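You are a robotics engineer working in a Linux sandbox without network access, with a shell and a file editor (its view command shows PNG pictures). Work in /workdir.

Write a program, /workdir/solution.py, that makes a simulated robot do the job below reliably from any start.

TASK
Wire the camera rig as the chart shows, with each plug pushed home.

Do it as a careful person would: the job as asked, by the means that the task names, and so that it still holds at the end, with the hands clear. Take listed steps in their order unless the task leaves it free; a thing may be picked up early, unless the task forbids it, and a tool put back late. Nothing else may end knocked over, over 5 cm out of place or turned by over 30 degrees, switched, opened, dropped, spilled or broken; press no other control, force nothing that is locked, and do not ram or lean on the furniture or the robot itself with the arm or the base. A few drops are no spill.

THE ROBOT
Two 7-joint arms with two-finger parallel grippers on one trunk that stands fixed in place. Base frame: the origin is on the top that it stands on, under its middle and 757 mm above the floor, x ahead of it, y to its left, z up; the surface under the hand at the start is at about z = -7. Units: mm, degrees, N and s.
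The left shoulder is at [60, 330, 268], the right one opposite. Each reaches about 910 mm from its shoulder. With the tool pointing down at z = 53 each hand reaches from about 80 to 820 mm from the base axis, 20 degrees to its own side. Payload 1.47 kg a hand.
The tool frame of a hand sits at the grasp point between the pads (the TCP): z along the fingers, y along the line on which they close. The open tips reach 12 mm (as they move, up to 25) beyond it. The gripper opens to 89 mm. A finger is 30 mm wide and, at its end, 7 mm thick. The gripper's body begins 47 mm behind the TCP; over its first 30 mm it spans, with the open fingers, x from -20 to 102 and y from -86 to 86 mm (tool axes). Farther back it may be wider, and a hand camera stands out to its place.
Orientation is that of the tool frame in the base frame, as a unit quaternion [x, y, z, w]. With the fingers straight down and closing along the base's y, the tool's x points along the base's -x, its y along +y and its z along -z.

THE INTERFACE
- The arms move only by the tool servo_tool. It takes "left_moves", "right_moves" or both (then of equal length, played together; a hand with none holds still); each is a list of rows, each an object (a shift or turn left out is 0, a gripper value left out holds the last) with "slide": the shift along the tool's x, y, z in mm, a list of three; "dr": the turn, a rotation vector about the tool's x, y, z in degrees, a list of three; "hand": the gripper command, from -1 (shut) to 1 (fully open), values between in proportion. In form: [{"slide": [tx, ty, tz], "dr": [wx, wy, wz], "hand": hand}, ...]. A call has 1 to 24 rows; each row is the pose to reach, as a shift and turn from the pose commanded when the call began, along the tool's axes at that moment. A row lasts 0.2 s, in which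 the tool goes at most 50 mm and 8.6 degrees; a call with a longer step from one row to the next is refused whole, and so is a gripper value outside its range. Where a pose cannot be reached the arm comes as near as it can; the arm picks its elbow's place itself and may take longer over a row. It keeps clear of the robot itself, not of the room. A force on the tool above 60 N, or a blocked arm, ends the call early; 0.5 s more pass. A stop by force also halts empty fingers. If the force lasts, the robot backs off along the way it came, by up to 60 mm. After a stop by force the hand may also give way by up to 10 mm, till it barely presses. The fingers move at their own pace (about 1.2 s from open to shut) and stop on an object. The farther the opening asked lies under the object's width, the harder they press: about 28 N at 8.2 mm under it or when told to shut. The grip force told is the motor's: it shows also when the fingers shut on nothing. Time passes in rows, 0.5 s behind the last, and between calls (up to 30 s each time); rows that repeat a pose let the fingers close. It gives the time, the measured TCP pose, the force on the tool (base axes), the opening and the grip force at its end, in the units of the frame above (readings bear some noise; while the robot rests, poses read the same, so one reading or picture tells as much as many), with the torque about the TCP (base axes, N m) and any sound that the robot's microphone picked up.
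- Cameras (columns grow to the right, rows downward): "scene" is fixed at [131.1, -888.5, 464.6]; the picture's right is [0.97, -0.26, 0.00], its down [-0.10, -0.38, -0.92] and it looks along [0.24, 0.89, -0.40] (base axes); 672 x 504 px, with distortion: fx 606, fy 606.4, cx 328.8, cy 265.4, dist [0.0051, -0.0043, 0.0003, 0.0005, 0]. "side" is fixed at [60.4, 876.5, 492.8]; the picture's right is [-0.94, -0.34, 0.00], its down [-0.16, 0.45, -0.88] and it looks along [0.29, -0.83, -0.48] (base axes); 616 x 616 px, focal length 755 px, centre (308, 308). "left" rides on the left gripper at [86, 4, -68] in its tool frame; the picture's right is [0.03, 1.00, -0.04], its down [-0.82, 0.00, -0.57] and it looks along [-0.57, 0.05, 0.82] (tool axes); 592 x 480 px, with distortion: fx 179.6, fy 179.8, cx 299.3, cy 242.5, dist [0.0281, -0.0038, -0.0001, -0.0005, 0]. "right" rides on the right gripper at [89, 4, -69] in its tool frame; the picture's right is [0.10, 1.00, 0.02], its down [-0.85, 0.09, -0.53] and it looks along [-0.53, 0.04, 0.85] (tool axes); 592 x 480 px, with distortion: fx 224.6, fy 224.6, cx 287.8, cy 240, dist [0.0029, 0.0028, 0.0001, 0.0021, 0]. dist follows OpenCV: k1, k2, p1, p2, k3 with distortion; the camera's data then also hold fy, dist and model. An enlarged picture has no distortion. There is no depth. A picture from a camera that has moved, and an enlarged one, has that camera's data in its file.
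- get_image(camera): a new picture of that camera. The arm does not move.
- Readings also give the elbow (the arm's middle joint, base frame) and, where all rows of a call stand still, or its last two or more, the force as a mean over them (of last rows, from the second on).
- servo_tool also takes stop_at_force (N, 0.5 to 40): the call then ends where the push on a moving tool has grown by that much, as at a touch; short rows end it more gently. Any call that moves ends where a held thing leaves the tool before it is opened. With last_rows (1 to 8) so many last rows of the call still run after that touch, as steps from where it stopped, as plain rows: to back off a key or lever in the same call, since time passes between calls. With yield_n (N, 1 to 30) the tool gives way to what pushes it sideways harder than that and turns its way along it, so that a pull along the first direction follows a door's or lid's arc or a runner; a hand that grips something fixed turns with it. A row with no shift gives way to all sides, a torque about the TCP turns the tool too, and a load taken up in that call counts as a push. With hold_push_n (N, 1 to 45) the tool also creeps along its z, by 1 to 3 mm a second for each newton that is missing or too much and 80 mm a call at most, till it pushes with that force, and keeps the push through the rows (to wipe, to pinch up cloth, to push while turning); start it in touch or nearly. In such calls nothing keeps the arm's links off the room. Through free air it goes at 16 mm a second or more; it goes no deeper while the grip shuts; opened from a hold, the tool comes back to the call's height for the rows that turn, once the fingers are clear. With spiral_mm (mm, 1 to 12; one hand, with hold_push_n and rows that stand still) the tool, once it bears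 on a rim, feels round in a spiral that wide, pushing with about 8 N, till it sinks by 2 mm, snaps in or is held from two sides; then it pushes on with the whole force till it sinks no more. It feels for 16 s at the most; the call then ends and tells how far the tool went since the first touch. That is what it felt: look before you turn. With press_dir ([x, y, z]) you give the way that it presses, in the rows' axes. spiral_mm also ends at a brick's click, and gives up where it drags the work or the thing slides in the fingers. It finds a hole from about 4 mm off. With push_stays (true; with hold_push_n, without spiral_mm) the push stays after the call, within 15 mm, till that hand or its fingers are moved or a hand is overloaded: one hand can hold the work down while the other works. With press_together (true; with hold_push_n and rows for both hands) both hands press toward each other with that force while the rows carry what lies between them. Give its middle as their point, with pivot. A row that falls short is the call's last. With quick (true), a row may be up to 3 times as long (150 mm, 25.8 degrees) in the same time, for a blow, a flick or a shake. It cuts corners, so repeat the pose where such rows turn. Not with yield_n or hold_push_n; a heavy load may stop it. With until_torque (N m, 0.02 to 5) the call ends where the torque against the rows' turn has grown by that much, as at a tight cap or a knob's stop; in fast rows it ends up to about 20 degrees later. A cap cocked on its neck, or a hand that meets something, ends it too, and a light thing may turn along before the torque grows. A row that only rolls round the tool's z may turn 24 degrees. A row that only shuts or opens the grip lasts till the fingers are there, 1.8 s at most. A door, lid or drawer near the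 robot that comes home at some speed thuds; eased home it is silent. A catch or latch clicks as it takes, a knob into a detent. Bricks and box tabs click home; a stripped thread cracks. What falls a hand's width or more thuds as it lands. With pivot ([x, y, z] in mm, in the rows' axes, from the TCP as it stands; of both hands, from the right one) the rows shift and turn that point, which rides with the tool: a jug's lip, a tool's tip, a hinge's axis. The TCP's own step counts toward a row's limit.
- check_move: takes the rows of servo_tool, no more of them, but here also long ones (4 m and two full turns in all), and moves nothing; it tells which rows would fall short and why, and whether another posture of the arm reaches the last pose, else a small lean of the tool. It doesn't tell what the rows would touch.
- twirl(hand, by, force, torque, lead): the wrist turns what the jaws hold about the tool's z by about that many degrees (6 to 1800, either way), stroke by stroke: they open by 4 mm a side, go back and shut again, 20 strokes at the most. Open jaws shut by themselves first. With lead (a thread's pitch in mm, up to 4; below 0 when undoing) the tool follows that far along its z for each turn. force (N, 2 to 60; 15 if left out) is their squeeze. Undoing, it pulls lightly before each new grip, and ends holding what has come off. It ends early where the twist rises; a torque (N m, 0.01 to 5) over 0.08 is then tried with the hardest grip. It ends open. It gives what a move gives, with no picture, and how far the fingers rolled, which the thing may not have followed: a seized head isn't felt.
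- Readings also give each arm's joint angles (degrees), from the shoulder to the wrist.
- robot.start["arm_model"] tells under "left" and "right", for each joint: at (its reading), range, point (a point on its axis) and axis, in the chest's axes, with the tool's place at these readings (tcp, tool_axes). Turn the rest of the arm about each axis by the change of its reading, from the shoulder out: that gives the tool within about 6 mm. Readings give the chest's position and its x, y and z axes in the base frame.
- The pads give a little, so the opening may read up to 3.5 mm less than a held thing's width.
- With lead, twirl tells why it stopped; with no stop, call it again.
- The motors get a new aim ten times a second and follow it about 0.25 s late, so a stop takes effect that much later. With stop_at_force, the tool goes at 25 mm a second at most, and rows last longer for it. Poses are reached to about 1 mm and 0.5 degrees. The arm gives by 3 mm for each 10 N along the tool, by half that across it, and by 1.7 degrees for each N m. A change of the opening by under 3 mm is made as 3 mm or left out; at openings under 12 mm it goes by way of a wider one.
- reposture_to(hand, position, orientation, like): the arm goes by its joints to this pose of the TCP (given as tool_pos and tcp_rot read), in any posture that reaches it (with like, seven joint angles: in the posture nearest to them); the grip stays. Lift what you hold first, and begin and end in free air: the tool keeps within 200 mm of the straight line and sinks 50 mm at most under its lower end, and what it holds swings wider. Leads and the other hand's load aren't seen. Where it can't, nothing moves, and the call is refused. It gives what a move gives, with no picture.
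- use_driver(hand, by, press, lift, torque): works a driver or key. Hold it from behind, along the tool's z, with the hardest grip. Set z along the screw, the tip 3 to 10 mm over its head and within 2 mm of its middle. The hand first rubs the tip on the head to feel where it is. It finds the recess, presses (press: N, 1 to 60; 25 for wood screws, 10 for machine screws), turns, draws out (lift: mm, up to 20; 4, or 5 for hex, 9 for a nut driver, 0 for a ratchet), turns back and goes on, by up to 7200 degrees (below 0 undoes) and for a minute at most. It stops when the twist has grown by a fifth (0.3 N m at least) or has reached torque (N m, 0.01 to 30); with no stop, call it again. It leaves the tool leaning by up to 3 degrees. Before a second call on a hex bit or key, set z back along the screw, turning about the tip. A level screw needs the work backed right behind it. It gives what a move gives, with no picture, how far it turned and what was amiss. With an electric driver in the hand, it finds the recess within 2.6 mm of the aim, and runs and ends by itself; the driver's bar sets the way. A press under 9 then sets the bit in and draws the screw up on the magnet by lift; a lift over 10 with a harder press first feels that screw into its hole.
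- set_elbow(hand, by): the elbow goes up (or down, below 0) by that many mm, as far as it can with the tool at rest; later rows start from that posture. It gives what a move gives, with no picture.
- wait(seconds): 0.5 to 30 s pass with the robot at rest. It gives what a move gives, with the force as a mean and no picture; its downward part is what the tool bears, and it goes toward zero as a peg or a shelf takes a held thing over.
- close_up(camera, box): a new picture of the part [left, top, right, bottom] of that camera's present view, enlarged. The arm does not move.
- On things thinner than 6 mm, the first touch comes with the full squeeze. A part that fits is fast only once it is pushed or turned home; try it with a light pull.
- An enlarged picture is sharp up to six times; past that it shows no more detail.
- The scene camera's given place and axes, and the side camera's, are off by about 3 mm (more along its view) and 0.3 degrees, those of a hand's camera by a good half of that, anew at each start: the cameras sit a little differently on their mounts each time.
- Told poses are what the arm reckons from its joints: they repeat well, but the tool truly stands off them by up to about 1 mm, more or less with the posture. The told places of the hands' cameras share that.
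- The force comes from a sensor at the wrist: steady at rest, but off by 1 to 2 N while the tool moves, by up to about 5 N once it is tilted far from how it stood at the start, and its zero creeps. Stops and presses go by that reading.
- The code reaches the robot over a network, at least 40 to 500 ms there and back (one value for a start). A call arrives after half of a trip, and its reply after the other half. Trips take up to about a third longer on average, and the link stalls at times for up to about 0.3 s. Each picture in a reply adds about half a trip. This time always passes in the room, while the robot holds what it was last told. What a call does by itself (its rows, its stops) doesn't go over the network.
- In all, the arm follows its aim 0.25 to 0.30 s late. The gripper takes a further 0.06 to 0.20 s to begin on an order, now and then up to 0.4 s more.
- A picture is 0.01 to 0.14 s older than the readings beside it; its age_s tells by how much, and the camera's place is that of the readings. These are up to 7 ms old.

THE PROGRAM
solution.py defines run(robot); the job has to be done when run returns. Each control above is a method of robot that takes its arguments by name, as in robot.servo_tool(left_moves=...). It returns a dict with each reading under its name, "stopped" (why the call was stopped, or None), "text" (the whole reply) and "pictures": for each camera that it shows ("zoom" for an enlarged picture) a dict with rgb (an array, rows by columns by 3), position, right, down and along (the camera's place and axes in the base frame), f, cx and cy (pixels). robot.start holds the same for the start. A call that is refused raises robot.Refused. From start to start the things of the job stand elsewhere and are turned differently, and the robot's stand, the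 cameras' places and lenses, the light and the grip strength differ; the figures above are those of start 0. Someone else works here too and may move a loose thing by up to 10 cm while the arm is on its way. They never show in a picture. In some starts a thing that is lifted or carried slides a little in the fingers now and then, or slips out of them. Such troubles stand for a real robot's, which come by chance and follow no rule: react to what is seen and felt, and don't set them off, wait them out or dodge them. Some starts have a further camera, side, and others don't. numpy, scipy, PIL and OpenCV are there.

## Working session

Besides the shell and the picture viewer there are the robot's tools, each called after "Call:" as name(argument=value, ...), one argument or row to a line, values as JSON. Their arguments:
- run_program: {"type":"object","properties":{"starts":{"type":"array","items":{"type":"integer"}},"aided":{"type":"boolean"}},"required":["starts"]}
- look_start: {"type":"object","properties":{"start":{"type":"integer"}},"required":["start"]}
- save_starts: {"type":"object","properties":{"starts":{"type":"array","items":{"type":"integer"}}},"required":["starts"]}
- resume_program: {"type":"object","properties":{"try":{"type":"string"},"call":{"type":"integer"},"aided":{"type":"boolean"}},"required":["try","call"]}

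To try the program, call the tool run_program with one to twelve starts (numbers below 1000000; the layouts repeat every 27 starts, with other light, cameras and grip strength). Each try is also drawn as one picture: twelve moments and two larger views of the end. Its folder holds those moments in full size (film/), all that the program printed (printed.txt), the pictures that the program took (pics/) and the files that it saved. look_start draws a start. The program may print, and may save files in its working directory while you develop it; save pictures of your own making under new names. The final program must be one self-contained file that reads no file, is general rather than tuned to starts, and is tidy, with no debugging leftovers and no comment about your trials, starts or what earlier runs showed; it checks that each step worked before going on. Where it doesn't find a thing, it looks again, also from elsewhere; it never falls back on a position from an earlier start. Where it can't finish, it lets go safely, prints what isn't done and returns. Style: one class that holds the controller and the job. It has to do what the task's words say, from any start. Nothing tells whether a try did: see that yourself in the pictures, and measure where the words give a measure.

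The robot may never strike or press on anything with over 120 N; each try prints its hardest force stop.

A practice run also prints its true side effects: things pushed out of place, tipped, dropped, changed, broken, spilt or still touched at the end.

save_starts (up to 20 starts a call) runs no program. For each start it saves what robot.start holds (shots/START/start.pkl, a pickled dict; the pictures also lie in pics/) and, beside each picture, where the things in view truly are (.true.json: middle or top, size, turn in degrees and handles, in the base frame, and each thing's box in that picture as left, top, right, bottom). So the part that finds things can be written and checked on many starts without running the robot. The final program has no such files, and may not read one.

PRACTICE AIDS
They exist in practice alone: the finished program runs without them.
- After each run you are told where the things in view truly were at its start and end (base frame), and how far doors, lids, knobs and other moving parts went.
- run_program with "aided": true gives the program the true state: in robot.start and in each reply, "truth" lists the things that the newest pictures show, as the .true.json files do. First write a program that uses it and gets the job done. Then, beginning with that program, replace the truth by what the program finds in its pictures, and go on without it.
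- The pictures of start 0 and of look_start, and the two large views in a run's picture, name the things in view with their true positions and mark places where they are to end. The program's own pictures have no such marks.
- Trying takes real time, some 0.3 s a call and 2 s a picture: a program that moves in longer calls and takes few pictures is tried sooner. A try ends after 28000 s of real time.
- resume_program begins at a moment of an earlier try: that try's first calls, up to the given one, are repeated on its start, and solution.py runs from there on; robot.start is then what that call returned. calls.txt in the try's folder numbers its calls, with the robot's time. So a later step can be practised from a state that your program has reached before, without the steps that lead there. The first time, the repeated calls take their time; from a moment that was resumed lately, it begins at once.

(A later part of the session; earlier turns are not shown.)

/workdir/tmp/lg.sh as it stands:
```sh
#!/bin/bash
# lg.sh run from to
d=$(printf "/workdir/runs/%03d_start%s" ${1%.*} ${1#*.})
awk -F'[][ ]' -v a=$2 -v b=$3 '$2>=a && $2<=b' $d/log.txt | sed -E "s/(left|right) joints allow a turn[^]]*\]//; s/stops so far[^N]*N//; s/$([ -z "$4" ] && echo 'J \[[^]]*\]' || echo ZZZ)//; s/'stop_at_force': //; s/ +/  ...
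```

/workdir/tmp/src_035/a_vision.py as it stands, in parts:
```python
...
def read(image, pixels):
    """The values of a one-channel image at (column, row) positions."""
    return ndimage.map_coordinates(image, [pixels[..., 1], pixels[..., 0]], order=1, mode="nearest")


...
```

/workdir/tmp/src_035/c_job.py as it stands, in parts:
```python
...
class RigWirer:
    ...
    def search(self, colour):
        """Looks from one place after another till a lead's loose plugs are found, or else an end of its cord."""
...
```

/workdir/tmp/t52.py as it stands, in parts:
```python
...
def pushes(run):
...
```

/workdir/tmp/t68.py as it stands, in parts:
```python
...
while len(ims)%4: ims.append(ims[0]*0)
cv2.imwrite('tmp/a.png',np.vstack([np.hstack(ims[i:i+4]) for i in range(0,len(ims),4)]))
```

```bash
cd /workdir && grep -n -i "60 N\|above\|overload\|limit" runs/045_start5166/log.txt | cut -c1-260 | head; tmp/lg.sh 45.5166 417 500
```

```text
675:[599 1037]    . l 7  [440.5, 193.4, 51.6] F [-4.2, 1.0, 2.0] w 12.0 27.6 J [126, -19, -109, 144, -36, 31, -133] stopped in row 7 (left hand): the force on the tool passed its limit at 68 N (the readings are from after the 
[417 830] < search [{colour=red pose=[401.4 207.9 3.9 -52.4 0. 0. ] score=1.34}]
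[417 830] > plug_in [{colour=red pose=[401.4 207.9 3.9 -52.4 0. 0. ] score=1.34} {name=STOP colour=red place=[483. 191.8 31.7] filled=False}]
[418 832] . l 8 [395.6 215.0 147.4] F [-0.2 0.0 -0.2] w 38.4 0.1 
[420 834] . l 3 [331.7 166.7 147.4] F [0.1 -0.2 -0.2] w 38.4 0.0 
[421 834] fit close_look [-3.3 -0.1 1.9 -0.4 -2.5 -3.6] 0.64 true None
[421 834] < close_look {colour=red pose=[400.5 208.1 3.9 -51.9 0. 0. ]}
[421 834] landing 0 [0. 0. 0.] 9.0
[423 835] . l 1 [332.2 167.0 147.5] F [0.1 -0.1 -0.1] w 21.3 0.2 
[424 837] . l 7 [395.6 214.6 45.9] F [-0.2 0.1 -0.1] w 21.3 0.0 
[425 840] . l 9 {4.0} [394.8 214.8 24.2] F [0.0 0.3 0.5] w 21.3 0.1 stopped in row 9 FORCE
[426 842] . l 1 [394.8 214.8 24.1] F [0.0 0.1 -0.1] w 12.3 28.0 
[426 842] < grip True
[426 842] < fetch {hand=left grip=[394.9 215.2 23.6 -51.9 0. 0. ] part=body direct=True roll=0.00 back_out=0 behind=0 drag=False cost=1.35 slide=0.00 middle=[ 8.7 0. -20.3]}
[427 847] . l 13 {10.0} [374.3 193.0 51.2] F [0.3 0.0 -0.4] w 12.3 27.7 
[427 847] < carry True
[428 847] fit look_in_hand [ 3.1 -0.1 -1.1 -0.8 6.1 0. ] 0.71 true None
[428 847] < look_in_hand {tip=[ 56.1 -0.8 -16.6] pitch=6.12}
[429 850] . l 6 {10.0} [422.9 193.0 54.6] F [-0.2 0.1 -0.3] w 12.3 28.0 
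[430 853] . l 13 {4.0} [433.9 193.0 54.9] F [0.2 0.1 -0.4] w 12.3 28.5 
[431 854] . l 1 [435.5 192.4 54.9] F [-2.9 0.6 0.7] w 12.3 27.8 
[432 854] . l 1 [435.5 192.7 54.9] F [-9.7 1.7 4.2] w 12.3 28.4 
[433 855] . l 1 [439.7 193.3 57.5] F [-2.6 -0.3 -3.4] w 12.3 28.2 
[434 856] . l 1 [440.5 193.3 57.0] F [-15.0 3.8 9.2] w 12.3 27.6 
[435 857] . l 1 [440.5 193.3 57.1] F [-12.6 2.4 3.9] w 12.3 28.1 
[436 858] . l 1 [440.6 193.4 57.2] F [-18.3 2.8 3.3] w 12.3 28.1 
[437 858] . l 1 [440.7 193.5 57.2] F [-23.2 1.5 3.8] w 12.3 28.4 
[438 859] . l 1 [440.8 193.4 57.3] F [-28.0 1.6 4.2] w 12.3 28.3 
[439 860] . l 1 [440.8 193.4 57.2] F [-31.6 1.2 1.1] w 12.3 28.1 
[440 861] . l 1 [440.7 193.4 57.1] F [-35.8 2.8 3.7] w 12.3 27.6 
[441 862] . l 1 [440.7 193.4 57.1] F [-38.9 1.6 2.8] w 12.3 27.8 
[442 862] . l 1 [440.7 193.5 57.1] F [-40.4 2.9 2.6] w 12.3 27.9 
[443 863] . l 1 [440.7 193.5 57.0] F [-37.9 1.0 -0.8] w 12.3 28.0 
[444 864] . l 1 [440.6 193.5 56.8] F [-40.5 2.5 2.7] w 12.3 27.6 
[445 865] . l 1 [440.7 193.5 56.8] F [-39.3 1.7 1.4] w 12.3 27.7 
[446 866] . l 1 [440.7 193.5 56.9] F [-41.4 3.8 5.0] w 12.3 28.2 
[447 866] . l 1 [440.8 193.6 56.9] F [-39.9 1.9 1.8] w 12.3 27.9 
[448 867] . l 1 [440.8 193.6 56.9] F [-39.6 1.0 1.8] w 12.3 27.6 
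[449 868] . l 1 [440.8 193.6 56.9] F [-1.8 0.8 0.2] w 12.3 28.0 stopped in row 1 the arm was blocked; the commanded pose is now the measured one
[450 869] . l 1 [440.8 193.6 56.8] F [-8.8 1.9 3.7] w 12.3 27.7 
[451 870] . l 1 [440.8 193.5 56.9] F [-14.5 2.4 4.4] w 12.3 27.8 
[452 871] . l 1 [440.9 193.5 56.9] F [-18.6 1.7 1.7] w 12.3 28.3 
[453 872] . l 1 [440.9 193.6 57.0] F [-23.5 3.0 4.0] w 12.3 28.0 
[454 872] . l 1 [440.9 193.6 57.0] F [-27.6 1.9 3.6] w 12.3 28.0 
[455 873] . l 1 [441.0 193.6 57.0] F [-31.7 1.7 1.2] w 12.3 28.0 
[456 874] . l 1 [441.0 193.6 57.0] F [-36.3 3.1 3.9] w 12.3 27.4 
[457 875] . l 1 [441.0 193.6 57.0] F [-37.3 1.1 -0.6] w 12.3 28.4 
[458 876] . l 1 [441.0 193.6 56.9] F [-39.4 0.6 1.0] w 12.3 27.6 
[459 876] . l 1 [440.9 193.4 56.6] F [-40.9 1.9 3.8] w 12.3 28.0 
[460 877] . l 1 [440.9 193.6 56.6] F [-39.9 2.1 2.0] w 12.3 27.9 
[461 878] . l 1 [440.8 193.8 55.9] F [-31.9 -0.3 -1.7] w 12.3 27.6 
[462 879] . l 1 [440.7 193.6 55.7] F [-21.8 -2.1 0.3] w 12.3 28.0 
[463 880] . l 1 [440.7 193.3 55.7] F [-13.2 -1.8 -1.0] w 12.3 27.7 
[463 880] < push False
[464 882] . l 7 [414.4 195.1 57.6] F [0.1 0.0 0.0] w 12.3 27.6 
[465 885] . l 12 {10.0} [373.8 202.9 41.8] F [0.0 0.1 0.2] w 12.3 27.9 
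[466 885] fit look_in_hand [ 1.5 -0.2 0.2 -0.6 -0.1 0. ] 0.73 true None
[466 885] < look_in_hand {tip=[ 54.6 -0.7 -20.1] pitch=-0.07}
[467 888] . l 7 {10.0} [422.2 192.7 52.1] F [0.1 -0.1 -0.3] w 12.3 28.1 
[468 891] . l 13 {4.0} [433.4 192.8 52.2] F [0.3 0.2 -0.2] w 12.3 28.0 
[469 892] . l 1 [437.1 193.6 52.7] F [0.2 1.7 -0.6] w 12.3 28.1 
[470 892] . l 1 [439.2 193.3 52.4] F [-0.4 0.2 -0.6] w 12.3 28.3 
[471 893] . l 1 [440.9 193.6 52.3] F [-3.7 1.0 1.4] w 12.3 28.1 
[472 894] . l 1 [440.9 193.6 52.3] F [-9.9 1.4 4.4] w 12.3 28.2 
[473 895] . l 1 [441.0 193.4 52.3] F [-14.1 1.6 2.0] w 12.3 28.2 
[474 896] . l 1 [441.0 193.4 52.3] F [-19.3 1.4 2.2] w 12.3 27.7 
[475 896] . l 1 [441.1 193.4 52.3] F [-26.7 3.1 6.0] w 12.3 28.1 
[476 897] . l 1 [441.1 193.6 52.3] F [-30.3 2.3 3.7] w 12.3 27.6 
[477 898] . l 1 [441.1 193.6 52.3] F [-31.2 1.0 -0.4] w 12.3 28.1 
[478 899] . l 1 [441.2 193.5 52.1] F [-35.5 2.2 1.7] w 12.3 27.7 
[479 900] . l 1 [441.5 193.3 52.0] F [-39.0 1.1 2.3] w 12.3 27.6 
[480 900] . l 1 [441.5 193.3 52.0] F [-40.2 2.9 3.7] w 12.3 28.0 
[481 901] . l 1 [441.6 193.3 52.0] F [-38.7 1.3 0.7] w 12.3 27.9 
[482 902] . l 1 [441.6 193.5 52.0] F [-39.7 0.5 2.3] w 12.3 27.7 
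[483 903] . l 1 [441.7 193.4 52.0] F [-40.1 1.9 3.7] w 12.3 28.0 
[484 904] . l 1 [441.7 193.4 52.0] F [-39.9 1.1 3.2] w 12.3 27.3 
[485 904] . l 1 [441.7 193.3 52.0] F [-38.7 1.1 1.4] w 12.3 28.7 
[486 905] . l 1 [442.3 193.6 51.9] F [-40.5 3.0 4.4] w 12.3 27.5 
[487 906] . l 1 [442.3 193.7 51.9] F [-0.6 1.0 0.4] w 12.3 27.4 stopped in row 1 the arm was blocked; the commanded pose is now the measured one
[488 907] . l 1 [442.4 193.6 51.9] F [-7.8 1.8 3.7] w 12.3 27.8 
[489 908] . l 1 [442.4 193.6 51.9] F [-13.7 2.4 4.2] w 12.3 27.7 
[490 909] . l 1 [442.4 193.7 51.9] F [-14.9 0.3 -0.1] w 12.3 27.5 
[491 910] . l 1 [442.5 193.7 51.9] F [-22.1 2.1 3.4] w 12.3 27.7 
[492 910] . l 1 [442.6 193.6 51.9] F [-27.6 2.8 3.6] w 12.3 27.9 
[493 911] . l 1 [442.8 193.6 51.8] F [-32.4 2.2 3.9] w 12.3 28.3 
[494 912] . l 1 [442.7 193.3 51.6] F [-33.3 -0.1 -0.3] w 12.3 27.3 
[495 913] . l 1 [443.2 193.2 51.3] F [-36.8 1.6 1.6] w 12.3 27.9 
[496 914] . l 1 [443.4 193.4 51.4] F [-40.0 1.1 1.4] w 12.3 28.6 
[497 914] . l 1 [443.9 193.4 51.2] F [-38.7 0.5 1.2] w 12.3 27.8 
[498 915] . l 1 [444.3 193.4 50.9] F [-40.3 2.0 4.4] w 12.3 28.5 
[499 916] . l 1 [445.0 193.8 50.6] F [-27.1 -0.8 -3.2] w 12.3 28.0 
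[500 917] . l 1 [445.4 193.7 50.5] F [-16.9 -2.8 -2.1] w 12.3 28.1 
```

```bash
cd /workdir && cat > tmp/t70.py <<'E'
import sys,glob,cv2,numpy as np
d=sys.argv[1]; ims=[]
for c in sys.argv[2].split(','):
    f=glob.glob(f'{d}/pics/{int(c):03d}_*.png')[0]
    im=cv2.imread(f)[::-1,::-1]; s=min(480/im.shape[1],400/im.shape[0]); im=cv2.resize(im,None,fx=s,fy=s,interpolation=cv2.INTER_AREA)
    im=np.clip(im*float(sys.argv[3] if len(sys.argv)>3 else 1),0,255).astype(np.uint8)
    k=np.zeros((400,480,3),np.uint8); k[:im.shape[0],:im.shape[1]]=im; cv2.putText(k,c,(2,14),0,0.5,(0,255,255)); ims.append(k)
while len(ims)%3: ims.append(ims[0]*0)
cv2.imwrite('tmp/a.png',np.vstack([np.hstack(ims[i:i+3]) for i in range(0,len(ims),3)]))
E
ls runs/045_start5166/pics/*.png | sed 's/.*\///; s/_.*//' | awk '$1>=390 && $1<=680' | tr '\n' ' '; python tmp/t70.py runs/045_start5166 416,428,466,547,548,620 1.5
```

```text
390 406 407 411 413 422 445 446 450 466 467 469 471 478 517 556 600 601 606 608 617 655 660 672 673 675 676 680 Traceback (most recent call last):
  File "/workdir/tmp/t70.py", line 4, in <module>
    f=glob.glob(f'{d}/pics/{int(c):03d}_*.png')[0]
      ~~~~~~~~~~~~~~~~~~~~~~~~~~~~~~~~~~~~~~~~~^^^
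IndexError: list index out of range
```

View /workdir/tmp/a.png

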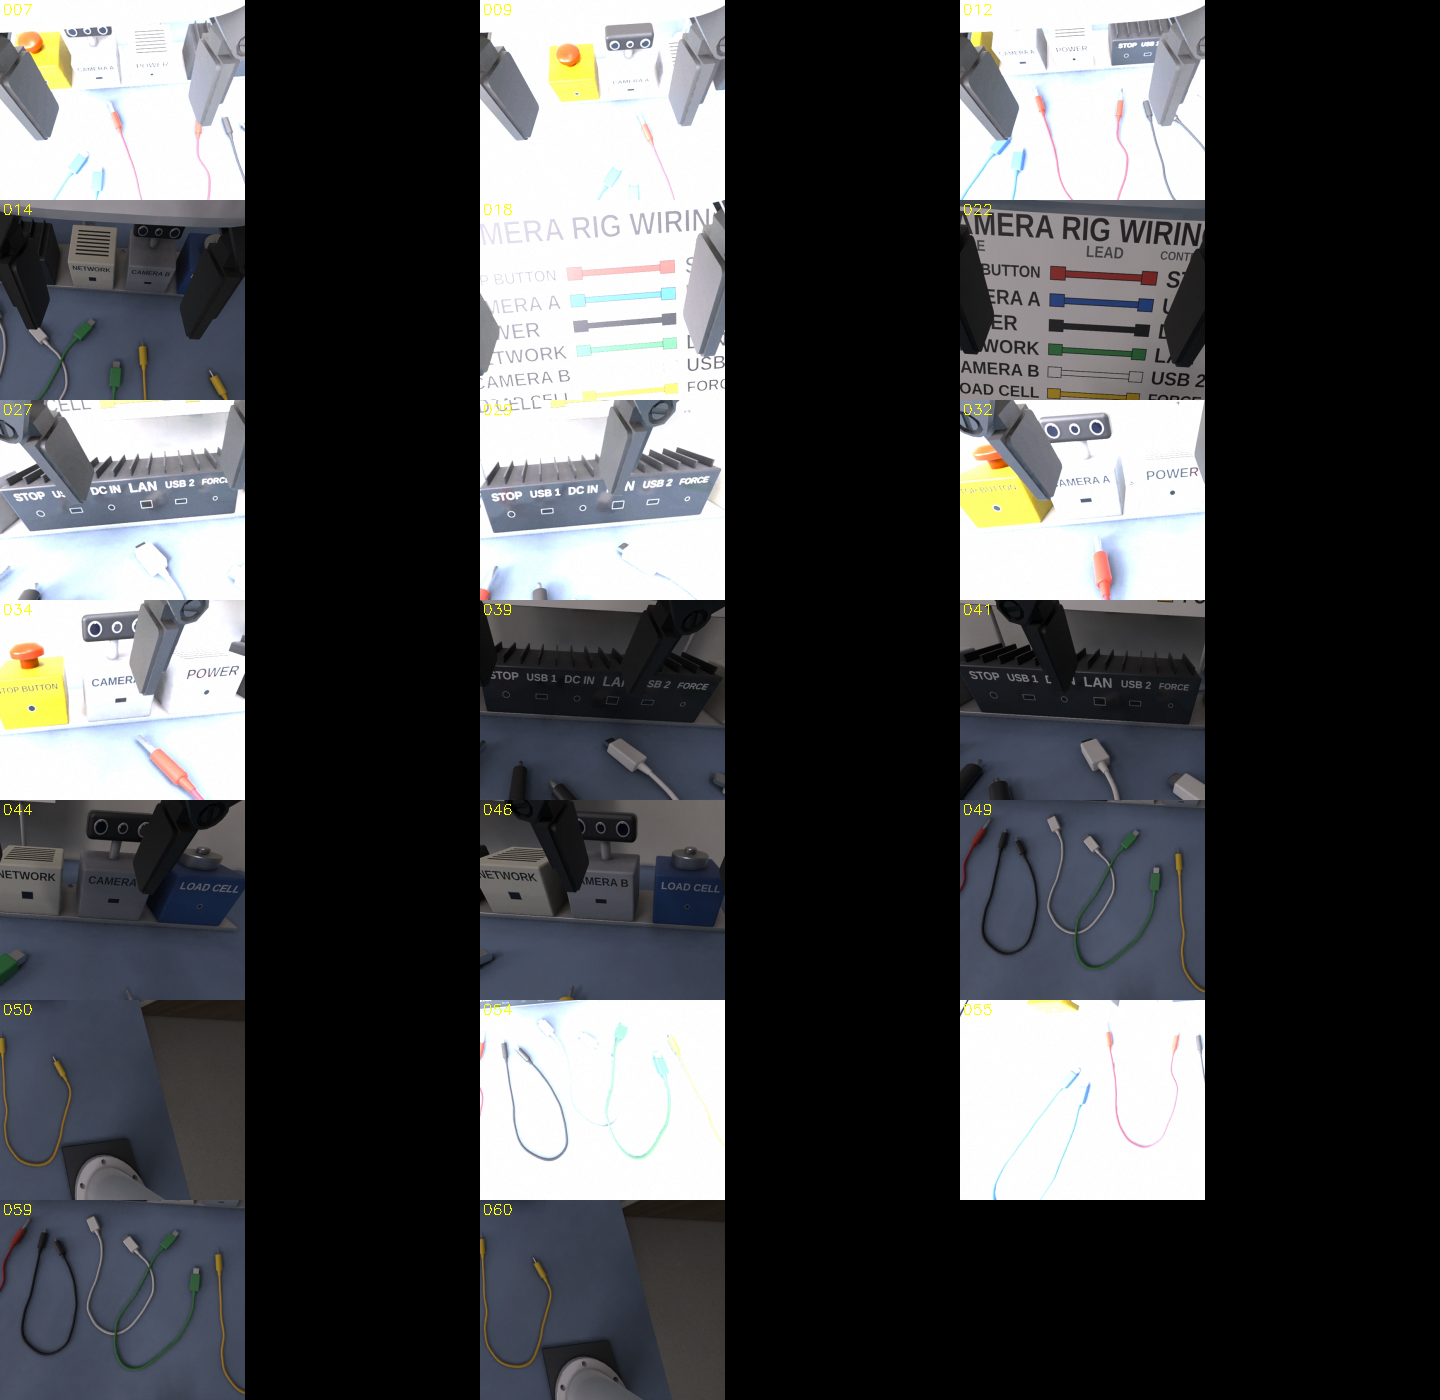

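```bash
cd /workdir && python tmp/t70.py runs/045_start5166 466,469,478,517,556,600,617,655,660 1.5; tmp/lg.sh 45.5166 427 436 J | cut -c1-140;  tmp/lg.sh 45.5166 556 566 J | cut -c1-140; tmp/lg.sh 45.5166 590 604 J | cut -c1-160
```

```text
[427 847] . l 13 {10.0} [374.3 193.0 51.2] F [0.3 0.0 -0.4] w 12.3 27.7 J [106 -32 -89 151 -51 43 -120]
[427 847] < carry True
[428 847] fit look_in_hand [ 3.1 -0.1 -1.1 -0.8 6.1 0. ] 0.71 true None
[428 847] < look_in_hand {tip=[ 56.1 -0.8 -16.6] pitch=6.12}
[429 850] . l 6 {10.0} [422.9 193.0 54.6] F [-0.2 0.1 -0.3] w 12.3 28.0 J [120 -37 -100 138 -46 52 -127]
[430 853] . l 13 {4.0} [433.9 193.0 54.9] F [0.2 0.1 -0.4] w 12.3 28.5 J [122 -38 -102 135 -46 53 -128]
[431 854] . l 1 [435.5 192.4 54.9] F [-2.9 0.6 0.7] w 12.3 27.8 J [122 -38 -103 135 -46 53 -128]
[432 854] . l 1 [435.5 192.7 54.9] F [-9.7 1.7 4.2] w 12.3 28.4 J [123 -38 -103 135 -46 53 -128]
[433 855] . l 1 [439.7 193.3 57.5] F [-2.6 -0.3 -3.4] w 12.3 28.2 J [122 -38 -103 134 -46 54 -128]
[434 856] . l 1 [440.5 193.3 57.0] F [-15.0 3.8 9.2] w 12.3 27.6 J [123 -38 -103 134 -46 54 -128]
[435 857] . l 1 [440.5 193.3 57.1] F [-12.6 2.4 3.9] w 12.3 28.1 J [123 -38 -103 134 -46 54 -128]
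[436 858] . l 1 [440.6 193.4 57.2] F [-18.3 2.8 3.3] w 12.3 28.1 J [123 -38 -103 134 -46 54 -128]
[557 990] . l 1 [361.4 123.9 147.4] F [0.4 -0.1 -0.4] w 21.3 0.0 J [79 -19 -44 145 -17 50 -166]
[558 992] . l 6 [402.8 193.0 46.0] F [0.1 -0.1 -0.6] w 21.3 0.0 J [122 -13 -103 149 -26 31 -173]
[559 993] . l 0 {'by': -31.200000000000045} [403.4 192.3 46.1] F [0.1 -0.2 -0.4] w 21.3 0.0 J [116 -27 -98 146 -46 39 -158]
[560 996] . l 9 {4.0} [403.2 192.3 24.1] F [0.2 -0.1 0.3] w 21.3 0.0 J [123 -28 -107 146 -50 36 -155] stopped in row 9 FORCE
[561 997] . l 1 [403.2 192.3 24.0] F [0.2 -0.3 -0.2] w 12.0 27.4 J [123 -28 -107 146 -50 36 -155]
[561 997] < grip True
[561 997] < fetch {hand=left grip=[403.4 192. 23.6 -33.5 0. 0. ] part=body direct=True roll=0.00 back_out=0 behind=0 drag=False cost=6.46 sl
[562 1002] . l 10 {10.0} [374.0 192.2 51.3] F [0.2 0.1 -0.2] w 12.0 27.9 J [103 -18 -85 153 -34 34 -132]
[562 1002] < carry True
[563 1002] fit look_in_hand [ 2.1 -0.2 0.3 -0.2 -0.9 0. ] 0.73 true None
[563 1002] < look_in_hand {tip=[ 55.9 -0.3 -20.6] pitch=-0.93}
[564 1005] . l 6 {10.0} [421.9 192.8 52.8] F [0.4 0.3 -0.3] w 12.0 28.1 J [122 -19 -104 144 -33 36 -135]
[565 1008] . l 12 {4.0} [431.5 192.2 53.1] F [0.1 0.0 -0.7] w 12.0 28.4 J [125 -20 -107 142 -35 36 -135]
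[566 1009] . l 1 [435.0 192.6 52.6] F [-1.0 2.6 0.0] w 12.0 28.4 J [126 -21 -108 142 -35 37 -134]
[590 1029] . l 1 [440.8 193.3 51.8] F [-34.8 1.4 2.6] w 12.0 28.1 J [128 -22 -110 140 -35 38 -135]
[591 1030] . l 1 [441.0 193.2 51.7] F [-36.1 1.7 1.8] w 12.0 27.6 J [128 -22 -110 140 -35 38 -135]
[592 1030] . l 1 [441.0 193.1 51.6] F [-38.0 1.6 3.3] w 12.0 27.9 J [128 -22 -110 140 -35 38 -135]
[593 1031] . l 1 [441.9 193.5 51.0] F [-35.8 1.3 1.7] w 12.0 27.5 J [128 -22 -110 140 -36 37 -135]
[594 1032] . l 1 [441.9 193.5 51.0] F [-37.0 0.7 2.4] w 12.0 28.2 J [128 -22 -110 140 -36 37 -135]
[595 1033] . l 1 [442.0 193.5 51.0] F [-37.4 1.0 3.6] w 12.0 28.1 J [128 -22 -110 140 -36 38 -135]
[596 1034] . l 1 [442.1 193.4 51.0] F [-32.0 -0.4 -4.8] w 12.0 28.1 J [127 -22 -110 140 -36 37 -135]
[597 1034] . l 1 [442.7 193.3 50.6] F [-17.4 -1.6 -4.6] w 12.0 28.0 J [127 -22 -110 141 -37 36 -134]
[598 1035] . l 1 [442.8 193.3 50.6] F [-14.2 -0.4 -2.2] w 12.0 27.8 J [127 -22 -110 141 -37 36 -134]
[598 1035] < push False
[599 1037] . l 7 [440.5 193.4 51.6] F [-4.2 1.0 2.0] w 12.0 27.6 J [126 -19 -109 144 -36 31 -133] stopped in row 7 the force on the tool passed its limit at 68 
[600 1038] . l 17 {10.0} [439.7 193.3 51.7] F [-2.1 -0.2 1.0] w 12.0 27.9 J [125 -19 -109 144 -36 31 -134] stopped in row 2 FORCE
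[601 1038] fit look_in_hand [ 1.7 -0.1 0.1 -0.1 -2.6 -0.1] 0.74 true None
[601 1038] < look_in_hand {tip=[ 55.5 -0.1 -22.1] pitch=-2.61}
[602 1039] . l 3 {10.0} [439.8 193.6 52.1] F [0.1 0.1 -2.8] w 12.0 27.2 J [125 -19 -108 144 -36 32 -134] stopped in row 2 FORCE
[603 1040] . l 3 {10.0} [439.8 193.5 52.1] F [0.2 -0.6 -0.9] w 12.0 28.1 J [125 -20 -108 144 -36 32 -134] stopped in row 1 FORCE
[604 1041] . l 3 {10.0} [439.8 193.7 52.2] F [2.4 -0.8 -5.0] w 12.0 27.9 J [124 -20 -108 144 -36 32 -134] stopped in row 2 FORCE
```

View /workdir/tmp/a.png

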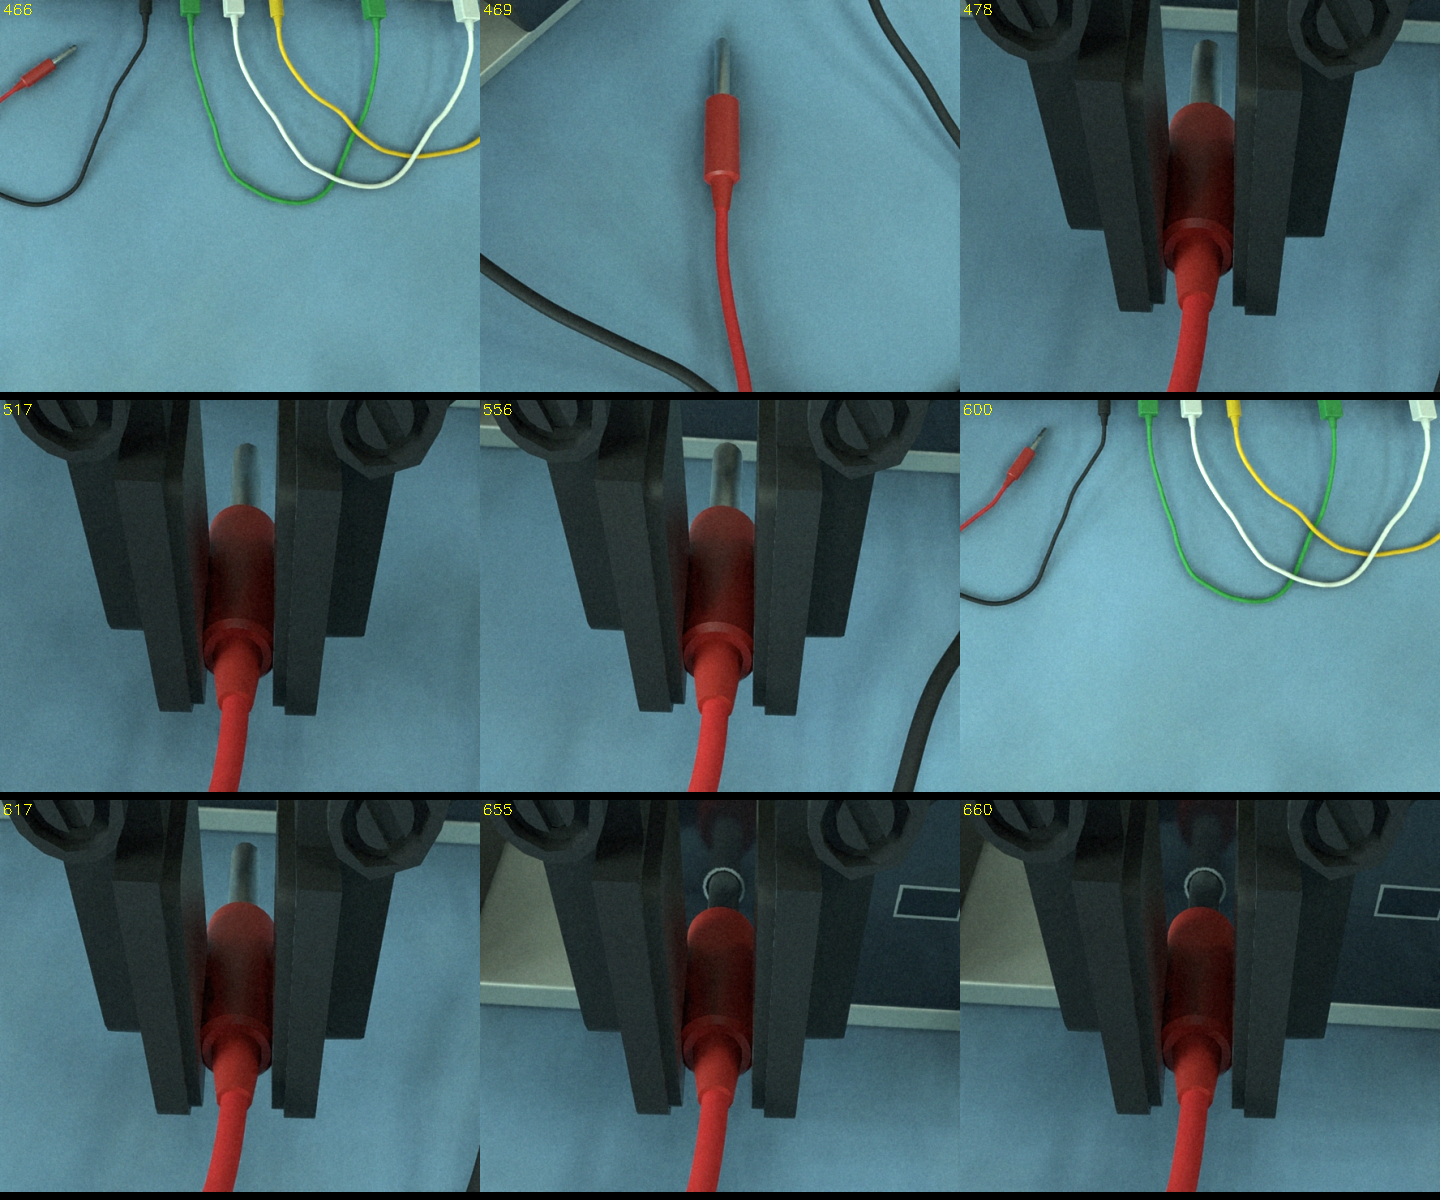

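```bash
cd /workdir && tmp/lg.sh 45.5166 605 662 J | cut -c1-150; tail -1 runs/045_start5166/log.txt | cut -c1-200;  tail -1 runs/045_start5166/log.txt | rev | cut -c1-200 | rev; grep -n "" runs/045_start5166/calls.txt | sed -n 478,486p | cut -c1-330
```

```text
[605 1042] . l 17 {10.0} [439.7 193.7 52.2] F [4.5 -1.5 -7.7] w 12.0 27.6 J [124 -20 -108 144 -36 32 -134] stopped in row 2 FORCE
[606 1042] fit look_in_hand [ 1.9 -0.2 0.1 -0.4 -2.4 0. ] 0.71 true None
[606 1042] < look_in_hand {tip=[ 55.6 -0.5 -21.9] pitch=-2.38}
[607 1043] . l 3 {10.0} [439.6 193.7 52.2] F [-0.3 0.5 -0.2] w 12.0 27.6 J [124 -20 -108 143 -36 32 -134] stopped in row 1 FORCE
[608 1044] . l 3 {10.0} [439.7 193.5 52.2] F [1.5 -0.6 -3.8] w 12.0 27.9 J [125 -20 -108 143 -36 33 -134] stopped in row 2 FORCE
[609 1045] . l 3 {10.0} [439.6 193.4 52.2] F [0.4 -0.5 -0.6] w 12.0 28.3 J [125 -20 -108 143 -37 33 -133] stopped in row 2 FORCE
[610 1049] . l 15 {10.0} [373.9 193.3 51.5] F [0.5 -0.1 -0.3] w 12.0 27.9 J [102 -18 -84 153 -34 34 -132]
[610 1049] < insert False
[610 1049] < free_place {cost=56.41 pose=[397.7 230.8 23.6 -0.7 0. 0. ]}
[610 1049] > lay_down [left [397.7 230.8 23.6 -0.7 0. 0. ] [403.2 192.3 24. -33.5 0.1 -0.1]]
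[611 1054] . l 8 {10.0} [397.6 230.9 36.0] F [0.4 0.0 -0.2] w 12.0 27.6 J [110 -18 -99 151 -37 31 -138]
[611 1054] < carry True
[612 1055] . l 0 {'by': -23.899999999999977} [398.0 230.0 36.2] F [0.6 0.3 -0.2] w 12.0 28.0 J [108 -28 -97 150 -50 38 -128]
[613 1057] . l 4 {10.0} [397.6 231.0 25.5] F [-1.6 1.1 5.1] w 12.0 27.9 J [111 -28 -102 150 -52 36 -127]
[614 1058] . l 1 [397.7 231.0 24.4] F [0.2 0.2 -0.3] w 38.0 0.1 J [112 -28 -102 149 -52 36 -127]
[615 1067] . l 18 {np.float64(6.0)} [396.8 231.1 227.7] F [0.5 0.2 -0.3] w 38.0 0.2 J [81 -42 -54 137 -34 74 -134]
[616 1069] . l 5 [361.9 150.4 377.7] F [0.4 0.1 -0.2] w 38.0 0.1 J [92 -29 -47 108 -15 99 -132]
[618 1069] < search [{colour=red pose=[408.5 230.4 3.9 -22.8 0. 0. ] score=1.32}]
[619 1070] . l 1 [362.4 149.6 377.3] F [0.3 -0.1 -0.3] w 38.0 0.0 J [93 -29 -48 108 -14 99 -132]
[621 1070] < hidden_plugs [{colour=red pose=[425.5 225.5 3.9 -3. 0. 0. ] score=0.00}]
[621 1070] > plug_in [{colour=red pose=[425.5 225.5 3.9 -3. 0. 0. ] score=0.00} {name=STOP colour=red place=[483. 191.8 31.7] filled=False}]
[621 1070] < free_place {cost=139.02 pose=[219. 258.4 27.4 -17. -20. 0. ]}
[621 1070] < free_place {cost=66.73 pose=[286.4 338.4 23.6 313. 0. 0. ]}
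[621 1070] < free_place {cost=86.73 pose=[286.4 338.4 27.4 -47. -20. 0. ]}
[621 1070] < free_place {cost=152.27 pose=[234.4 297.1 27.4 -27. -20. 0. ]}
[621 1070] < free_place {cost=61.00 pose=[281.8 348.4 23.6 313. 0. 0. ]}
[621 1070] < free_place {cost=81.00 pose=[281.8 348.4 27.4 -47. -20. 0. ]}
[621 1070] < free_place {cost=149.09 pose=[226.8 304.9 27.4 -33. -20. 0. ]}
[621 1070] < free_place {cost=57.42 pose=[277.1 358.1 23.6 307. 0. 0. ]}
[621 1070] < free_place {cost=77.42 pose=[277.1 358.1 27.4 -53. -20. 0. ]}
[621 1070] < free_place {cost=229.46 pose=[277. 234.6 23.6 -19. 0. 0. ]}
[621 1070] < free_place {cost=46.93 pose=[238.9 348.9 27.4 311. -20. 0. ]}
[621 1070] < free_place {cost=77.06 pose=[238.9 348.9 27.4 -49. -20. 0. ]}
[621 1070] < free_place {cost=203.95 pose=[227.7 318.3 27.4 -33. -20. 0. ]}
[621 1070] < free_place {cost=43.78 pose=[234.6 359.9 27.4 317. -20. 0. ]}
[621 1070] < free_place {cost=76.66 pose=[234.6 359.9 27.4 -43. -20. 0. ]}
[621 1070] < free_place {cost=82.96 pose=[301.6 416.7 23.6 276. 0. 0. ]}
[621 1070] < free_place {cost=67.30 pose=[243.6 362.8 27.4 -64. -20. 0. ]}
[621 1070] < free_place {cost=90.25 pose=[304.6 429.5 23.6 279. 0. 0. ]}
[621 1070] < free_place {cost=89.29 pose=[242.1 375.8 27.4 -61. -20. 0. ]}
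[621 1070] < free_place {cost=113.95 pose=[314.1 428.4 23.6 279. 0. 0. ]}
[621 1070] < free_place {cost=164.48 pose=[251.4 378.1 27.4 -61. -20. 0. ]}
[621 1070] < free_place {cost=121.09 pose=[270.9 429.4 23.6 289. 0. 0. ]}
[621 1070] < free_place {cost=245.95 pose=[259.8 379.1 27.4 -61. -20. 0. ]}
[621 1070] < free_place {cost=119.79 pose=[270.2 440.8 23.6 289. 0. 0. ]}
[621 1070] < free_place {cost=411.62 pose=[278.2 368.8 27.4 -61. -20. 0. ]}
[621 1070] < free_place {cost=125.31 pose=[269.3 451.9 23.6 289. 0. 0. ]}
[621 1070] < free_place {cost=416.70 pose=[286.9 324. 27.4 -51. -20. 0. ]}
[621 1070] < free_place {cost=126.11 pose=[268. 462.7 23.6 289. 0. 0. ]}
[621 1070] < free_place {cost=469.48 pose=[301.6 355.7 27.4 -61. -20. 0. ]}
[621 1070] < free_place {cost=129.53 pose=[267. 473.5 23.6 286. 0. 0. ]}
[621 1070] < free_place {cost=135.12 pose=[265.7 484.2 23.6 289. 0. 0. ]}
[621 1070] < free_place {cost=189.17 pose=[318.4 504.5 23.6 279. 0. 0. ]}
[621 1070] < free_place {cost=214.31 pose=[313.7 529. 23.6 273. 0. 0. ]}
[622 1076] . l 22 [364.8 196.7 269.3] F [0.4 0.1 -0.1] w 38.0 0.0 J [45 -34 -17 141 -11 68 6]
[623 1082] . l 22 [365.3 242.4 162.0] F [0.4 -0.3 0.1] w 38.0 0.1 J [12 -25 4 152 2 53 140]
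[624 1083] . l 3 [366.3 249.2 148.0] F [0.8 -0.1 -0.2] w 38.0 0.1 J [7 -24 8 154 4 50 159]
[625 1083] landing 4 [-0. 1.2 0. ] 6.5
[627 1084] . l 1 [366.2 249.1 148.0] F [0.6 0.0 -0.1] w 14.1 0.1 J [7 -24 8 154 4 50 159]
[628 1086] . l 5 [366.0 248.8 44.7] F [0.4 0.0 -0.3] w 14.1 0.2 J [6 -6 10 160 3 26 160]
[629 1088] . l 9 {4.0} [366.3 248.8 23.4] F [0.3 -0.1 0.4] w 14.1 0.0 J [5 -1 10 160 1 21 161] stopped in row 9 FORCE
[630 1090] . l 1 [366.3 248.8 23.4] F [0.5 0.0 0.0] w 2.9 28.1 J [5 -1 10 160 1 21 161]
[630 1090] < grip True
[630 1090] < fetch {hand=left grip=[365.3 248. 22.6 327. 0. 0. ] part=cord direct=False roll=0.00 back_out=0 behind=66.30 drag=True cost=11.21 slide=0
[630 1090] < free_place {cost=66.30 pose=[273.9 354.8 23.6 307. 0. 0. ]}
[631 1093] . l 15 {6.0} [321.5 303.0 29.8] F [3.2 -1.2 0.0] w 2.9 27.9 J [3 -13 4 171 2 22 141] stopped in row 9 FORCE
[632 1095] . l 1 [320.0 302.6 28.2] F [2.3 -1.4 0.3] w 19.9 0.0 J [3 -13 4 171 2 21 140]
[633 1098] . l 17 {np.float64(6.0)} [321.6 301.9 87.6] F [4.5 -2.1 -1.5] w 19.9 0.0 J [3 -28 4 169 3 38 140] stopped in row 6 FORCE
[634 1100] . l 3 {10.0} [350.0 302.6 87.2] F [0.5 -0.1 -0.2] w 19.9 0.2 J [2 -20 4 163 2 37 140]
[635 1106] . l 13 {np.float64(6.0)} [349.3 302.5 227.9] F [0.3 0.0 0.1] w 19.9 0.0 J [2 -36 3 149 2 68 140]
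[636 1111] . l 22 [355.8 229.9 299.7] F [0.7 0.0 -0.1] w 19.9 0.1 J [40 -39 -16 138 -11 75 14]
[637 1116] . l 22 [361.8 156.7 371.1] F [0.6 -0.2 -0.4] w 19.9 0.0 J [92 -33 -47 111 -16 97 -117]
[638 1117] . l 2 [362.7 150.1 378.0] F [0.5 0.0 0.4] w 19.9 0.0 J [99 -33 -50 108 -18 100 -128]
[640 1117] < search [{colour=red pose=[351.8 272.1 3.9 -51.2 0. 0. ] score=1.32}]
[640 1117] > plug_in [{colour=red pose=[351.8 272.1 3.9 -51.2 0. 0. ] score=1.32} {name=STOP colour=red place=[483. 191.8 31.7] filled=False}]
[641 1122] . l 22 [353.6 213.4 264.6] F [0.2 -0.4 -0.5] w 19.9 0.1 J [45 -38 -19 143 -13 69 4]
[642 1127] . l 22 [346.9 275.8 152.6] F [0.2 0.0 0.1] w 19.9 0.0 J [9 -30 2 158 1 53 132]
[643 1128] . l 1 [346.9 279.7 148.0] F [0.4 0.0 0.2] w 19.9 0.1 J [7 -30 3 158 2 51 137]
[645 1129] . l 3 [283.5 229.0 147.9] F [0.6 0.1 0.0] w 19.9 0.2 J [14 -43 10 166 8 57 146]
[646 1129] fit close_look [-3.3 0. 2.8 -0.5 -5.6 -4.7] 0.64 true None
[646 1129] < close_look {colour=red pose=[349.2 272. 6.7 -49.3 -5.6 0. ]}
[646 1129] landing 95 [0. 0. 0.] 9.0
[648 1131] . l 1 [284.0 229.3 148.0] F [0.6 0.3 -0.2] w 19.9 0.1 J [14 -43 10 166 8 57 146]
[649 1132] . l 6 [344.4 277.9 47.0] F [0.4 -0.2 0.2] w 19.9 0.1 J [2 -10 10 162 -3 32 146]
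[650 1135] . l 9 {4.0} [345.3 276.8 26.6] F [0.8 0.4 2.2] w 19.9 0.2 J [2 -5 10 162 -6 27 148]
[651 1136] . l 1 [345.8 276.8 26.5] F [1.4 0.5 3.0] w 12.3 27.8 J [2 -4 10 162 -5 27 147]
[651 1136] < grip True
[651 1136] < fetch {hand=left grip=[344.5 277.5 25.2 310.7 -5.6 0. ] part=body direct=True roll=0.00 back_out=0 behind=0 drag=False cost=1.38 slide=0.
[652 1143] . l 13 {10.0} [372.9 192.5 50.7] F [0.5 0.0 -0.3] w 12.3 27.6 J [-58 -26 87 152 45 38 171]
[652 1143] < carry True
[653 1143] fit look_in_hand [-0.9 -0.5 1.2 -0.3 -0.8 -0. ] 0.80 true None
[653 1143] < look_in_hand {tip=[ 51.4 -0.7 -18.6] pitch=-0.79}
[654 1146] . l 7 {10.0} [426.1 192.8 50.4] F [-0.1 -0.2 -0.3] w 12.3 28.1 J [-77 -33 100 142 50 44 164]
[655 1149] . l 12 {4.0} [436.0 193.3 50.7] F [-0.9 0.2 -3.0] w 12.3 27.8 J [-80 -33 102 140 50 45 164]
[656 1150] . l 1 [439.4 193.1 50.4] F [0.0 0.4 -1.2] w 12.3 27.8 J [-81 -34 103 139 50 45 163]
[657 1151] . l 1 [441.2 193.4 50.4] F [-2.7 0.5 0.9] w 12.3 27.8 J [-82 -34 103 139 50 45 163]
[658 1152] . l 1 [442.6 193.4 50.1] F [-7.1 -0.7 2.9] w 12.3 27.6 J [-82 -34 104 138 50 45 163]
[659 1153] . l 1 [445.0 192.9 50.3] F [-5.6 -0.9 0.5] w 12.3 28.0 J [-83 -35 104 138 50 46 164]
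[660 1154] . l 1 [448.3 193.2 50.1] F [-6.6 -0.3 0.6] w 12.3 28.2 J [-84 -35 104 137 50 46 163]
[661 1154] . l 1 [448.8 193.3 50.7] F [-10.2 0.3 1.6] w 12.3 28.4 J [-84 -35 104 137 50 46 163]
[662 1155] . l 1 [450.1 193.5 50.3] F [-16.0 -0.1 3.7] w 12.3 27.8 J [-84 -35 105 137 50 46 163]
[774 1365] END {origin=[482.1 90.5 -2.4] yaw=-0.41 scale=0.98 sockets=[{name=STOP BUTTON colour=red place=[486.7 479.3 31.2] filled=True}, {name=STOP colour=red place=[483. 191.8 31.7] filled=True}, {
478:478 898.9 s servo_tool
479:479 899.6 s servo_tool
480:480 900.4 s servo_tool
481:481 901.2 s servo_tool
482:482 902.0 s servo_tool
483:483 902.8 s servo_tool
484:484 903.6 s servo_tool
485:485 904.4 s servo_tool
486:486 905.2 s servo_toolbash: rev: command not found
bash: rev: command not found
```

```bash
cd /workdir && tmp/lg.sh 45.5166 662 668 | cut -c1-150; cat > tmp/t71.py <<'E'
import re,glob,sys,numpy as np
R=[]
for d in sorted(glob.glob('runs/02[5-9]*')+glob.glob('runs/03*')+glob.glob('runs/04*')):
    try: L=open(d+'/log.txt').read().split('\n')
    except: continue
    if '5151' in d: continue
    m=re.search(r'END \{origin=.*? yaw=(\S+)',L[-2]); 
    if not m: continue
    yaw=np.radians(float(m.group(1))); ax=np.array([[np.cos(yaw),-np.sin(yaw),0],[np.sin(yaw),np.cos(yaw),0],[0,0,1]])
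    cur=None
    for l in L:
        m=re.search(r'> plug_in .*name=(.*?) colour=(\w+) place=\[(.*?)\]',l)
        if m: name,col,place=m.group(1),m.group(2),np.array(m.group(3).split(),float)
        m=re.search(r'< look_in_hand \{tip=\[(.*?)\] pitch=(\S+)\}',l)
        if m: cur=dict(d=d,call=l.split()[0][1:],name=name,col=col,tip=np.array(m.group(1).split(),float),pitch=float(m.group(2)),s=[],spiral=False)
        m=re.search(r' \. [lr] \d+ .*?\[([-\d., ]+)\] F \[(.*?)\] w (\S+) (\S+) J \[(.*?)\]',l)
        if m and cur is not None:
            p,f=np.array(eval(m.group(1))),np.array(eval(m.group(2)))
            cur['s'].append(np.r_[(p-place)@ax+cur['tip'],f@ax]); cur['spiral']|='spiral' in l; cur['J']=m.group(5)
        if '< push' in l and cur is not None:
            cur['ok']='True' in l; cur['s']=np.array(cur['s']); R.append(cur); cur=None
import pickle; pickle.dump(R,open('tmp/pushes.pkl','wb'))
for col in ('red','blue','black','green','white','yellow'):
    X=[r for r in R if r['col']==col]
    first=[r['s'][np.argmax(-r['s'][:,3]>7),0] for r in X if (-r['s'][:,3]>7).any() and not r['spiral']]
    print(col,len(X),'fail',sum(not r['ok'] for r in X),'spiral',sum(r['spiral'] for r in X),'depth at 7N',np.percentile(first,[0,3,10,25,50,90]).round(1),'maxF',np.percentile([(-r['s'][:,3]).max() for r in X],[10,50,90,97,100]).round(),'steps',np.percentile([len(r['s']) for r in X],[50,90,97,100]))
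for r in R:
    if not r['ok']: print(r['d'],r['call'],r['name'],r['pitch'],r['spiral'],len(r['s']),r['s'][(-r['s'][:,3]).argmax()].round(1),r['J'])
E
python tmp/t71.py
```

```text
[662 1155] . l 1 [450.1 193.5 50.3] F [-16.0 -0.1 3.7] w 12.3 27.8 
[663 1156] . l 1 [450.4 193.5 50.4] F [-17.3 -0.9 1.0] w 12.3 27.4 
[664 1157] . l 1 [453.7 193.2 50.2] F [-18.3 -1.7 1.1] w 12.3 28.3 
[665 1158] . l 1 [456.3 193.2 50.3] F [-18.1 -0.9 -1.1] w 12.3 27.5 
[666 1158] . l 1 [459.5 192.9 50.4] F [-17.7 -0.5 0.3] w 12.3 27.7 heard: snap
[667 1159] . l 1 [459.8 192.8 50.3] F [-8.1 -0.3 -2.2] w 12.3 28.6 
[668 1160] . l 1 [459.8 192.9 50.3] F [-6.1 -0.9 -0.7] w 12.3 28.0 
red 167 fail 6 spiral 50 depth at 7N [ 5.8  9.9 10.7 12.5 17.5 20.3] maxF [ 8. 16. 24. 40. 46.] steps [14.   17.4  22.26 35.  ]
blue 166 fail 1 spiral 165 depth at 7N [7.5 7.5 7.5 7.5 7.5 7.5] maxF [ 1. 14. 19. 21. 37.] steps [ 8. 11. 12. 15.]
black 174 fail 9 spiral 138 depth at 7N [2.2 2.3 3.7 5.2 5.8 7.4] maxF [ 1. 15. 21. 33. 46.] steps [ 9.   12.   17.62 36.  ]
green 166 fail 0 spiral 115 depth at 7N [ 4.7  5.7  6.   6.7  7.5 11.2] maxF [ 3. 13. 20. 24. 29.] steps [ 9. 11. 12. 14.]
white 174 fail 13 spiral 164 depth at 7N [2.4 2.7 3.3 3.7 5.  8.4] maxF [ 1. 14. 22. 39. 50.] steps [ 9. 12. 19. 36.]
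yellow 162 fail 0 spiral 92 depth at 7N [ 4.   4.6  5.   7.5  9.  11.3] maxF [ 8. 14. 21. 22. 25.] steps [ 9. 12. 12. 13.]
runs/025_start90 224 USB 2 -3.62 True 36 [  3.9   0.1  -0.8 -43.5  -2.4   2.8] 22, 21, 16, 123, -10, 36, -136
runs/025_start92 194 DC IN -1.82 True 28 [ -0.7  -1.2  -3.7 -39.9   0.8   7.2] 154, -34, -124, 123, -42, 44, -131
runs/027_start113 631 USB 1 -2.4 True 10 [  8.4   0.4  -7.4 -19.1   5.4   5.1] 155, -33, -124, 126, -43, 42, -116
runs/027_start113 1496 POWER -2.94 True 14 [  8.2   0.1  -3.9 -27.6  -0.7   1.6] 10, 10, 4, 141, -2, 29, -161
runs/027_start113 1530 POWER -1.27 True 16 [ 16.   -0.3  -4.  -33.4   4.3   4.7] 6, 10, 8, 141, -2, 29, -160
runs/027_start140 103 CAMERA B 0.91 True 11 [ 15.7   0.2  -4.3 -21.7  -5.9   4.6] -10, 13, 18, 136, -8, 31, -169
runs/028_start122 145 USB 2 -3.18 True 13 [-20.8  -9.7   1.6 -26.8 -17.5   6.6] 111, -30, -97, 146, -49, 41, -118
runs/028_start122 161 USB 2 -3.12 True 3 [-53.8   4.7 -11.6  -1.7  -0.9   0.8] 121, -31, -104, 142, -49, 46, -116
runs/028_start122 167 USB 2 6.4 True 3 [-19.2  -8.1   3.3  -7.8  -4.1   2. ] 120, -33, -103, 140, -46, 50, -119
runs/028_start122 192 USB 2 -1.06 True 33 [ -1.3  -2.1   2.9 -39.3  -1.    5.9] 120, -28, -105, 141, -45, 40, -121
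runs/028_start122 403 STOP -4.97 False 35 [ 11.4  -0.6  -1.5 -44.5   3.    0.1] 9, 23, 27, 124, -18, 36, -122
runs/028_start129 237 POWER 2.57 True 3 [ 2.9  4.2  7.4 -6.6  2.9 -1. ] 119, -33, -114, 129, -44, 46, -154
runs/028_start131 235 DC IN -4.45 True 3 [-40.2   5.5  -3.9  -1.6   2.2  -0.8] 155, -33, -118, 129, -44, 45, -114
runs/028_start141 156 USB 2 -4.81 True 19 [ -1.3  -1.9  -4.1 -41.8  -0.7   2. ] 137, -43, -111, 127, -56, 50, -132
runs/028_start167 1503 POWER 5.5 True 36 [ 13.7   0.5  -0.1 -43.3   4.1   7.7] 123, -35, -110, 133, -44, 48, -131
runs/028_start194 208 USB 2 -0.41 False 11 [ 10.1   0.   -0.6 -16.7   3.2   0.3] 28, 30, 14, 109, -11, 42, -128
runs/028_start194 222 USB 2 -1.31 True 3 [12.2  0.2 -2.1 -8.7  2.5  0.1] 26, 32, 17, 107, -12, 44, -128
runs/028_start194 228 USB 2 6.07 False 21 [ 12.9   0.2   2.8 -49.6   5.5   5.7] 22, 34, 20, 104, -9, 49, -131
runs/028_start194 729 USB 2 -5.25 False 35 [  4.   -1.    0.  -49.   -1.2   1.3] 40, 28, 2, 111, -2, 41, -133
runs/029_start275 230 USB 2 -0.93 False 19 [  3.2  -3.4  -2.2 -49.    1.8   1. ] 50, 28, -8, 112, 5, 40, -137
runs/030_start401 292 DC IN 0.09 True 36 [  7.8   0.6  -0.3 -46.3  -5.9   4.4] 19, 17, 17, 130, -9, 33, -137
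runs/030_start405 49 POWER -1.22 True 4 [-0.3 -6.9  5.8 -8.7 -3.3  0. ] 30, -4, -13, 156, -2, 28, -156
runs/030_start405 56 POWER -1.56 True 34 [  2.1  -0.3   2.3 -40.1  -4.1   3.5] 28, -3, -13, 156, -1, 27, -159
runs/032_start413 107 CAMERA B -3.9 True 22 [ 15.4   2.4  -0.3 -38.6   0.2  -1.6] 75, -29, -94, 148, -49, 40, -149
runs/032_start422 305 STOP 2.9 False 22 [ 13.6  -0.1   0.6 -44.5  -2.5   4.7] 44, 18, -14, 126, 8, 36, -158
runs/045_start5166 428 STOP 6.12 False 35 [ 13.8   0.6   8.6 -41.4   3.5   5. ] 123, -37, -103, 135, -46, 52, -127
runs/045_start5166 466 STOP -0.07 False 35 [ 13.9   0.8   0.1 -40.5   2.7   4.4] 121, -35, -103, 138, -52, 45, -124
runs/045_start5166 504 STOP 0.59 False 35 [ 14.6   0.9   0.3 -40.2   1.8   3.6] 122, -35, -104, 138, -52, 45, -124
runs/045_start5166 563 STOP -0.93 False 35 [ 13.3   0.9  -0.3 -38.8   0.7   5.7] 127, -22, -110, 141, -37, 36, -134
```

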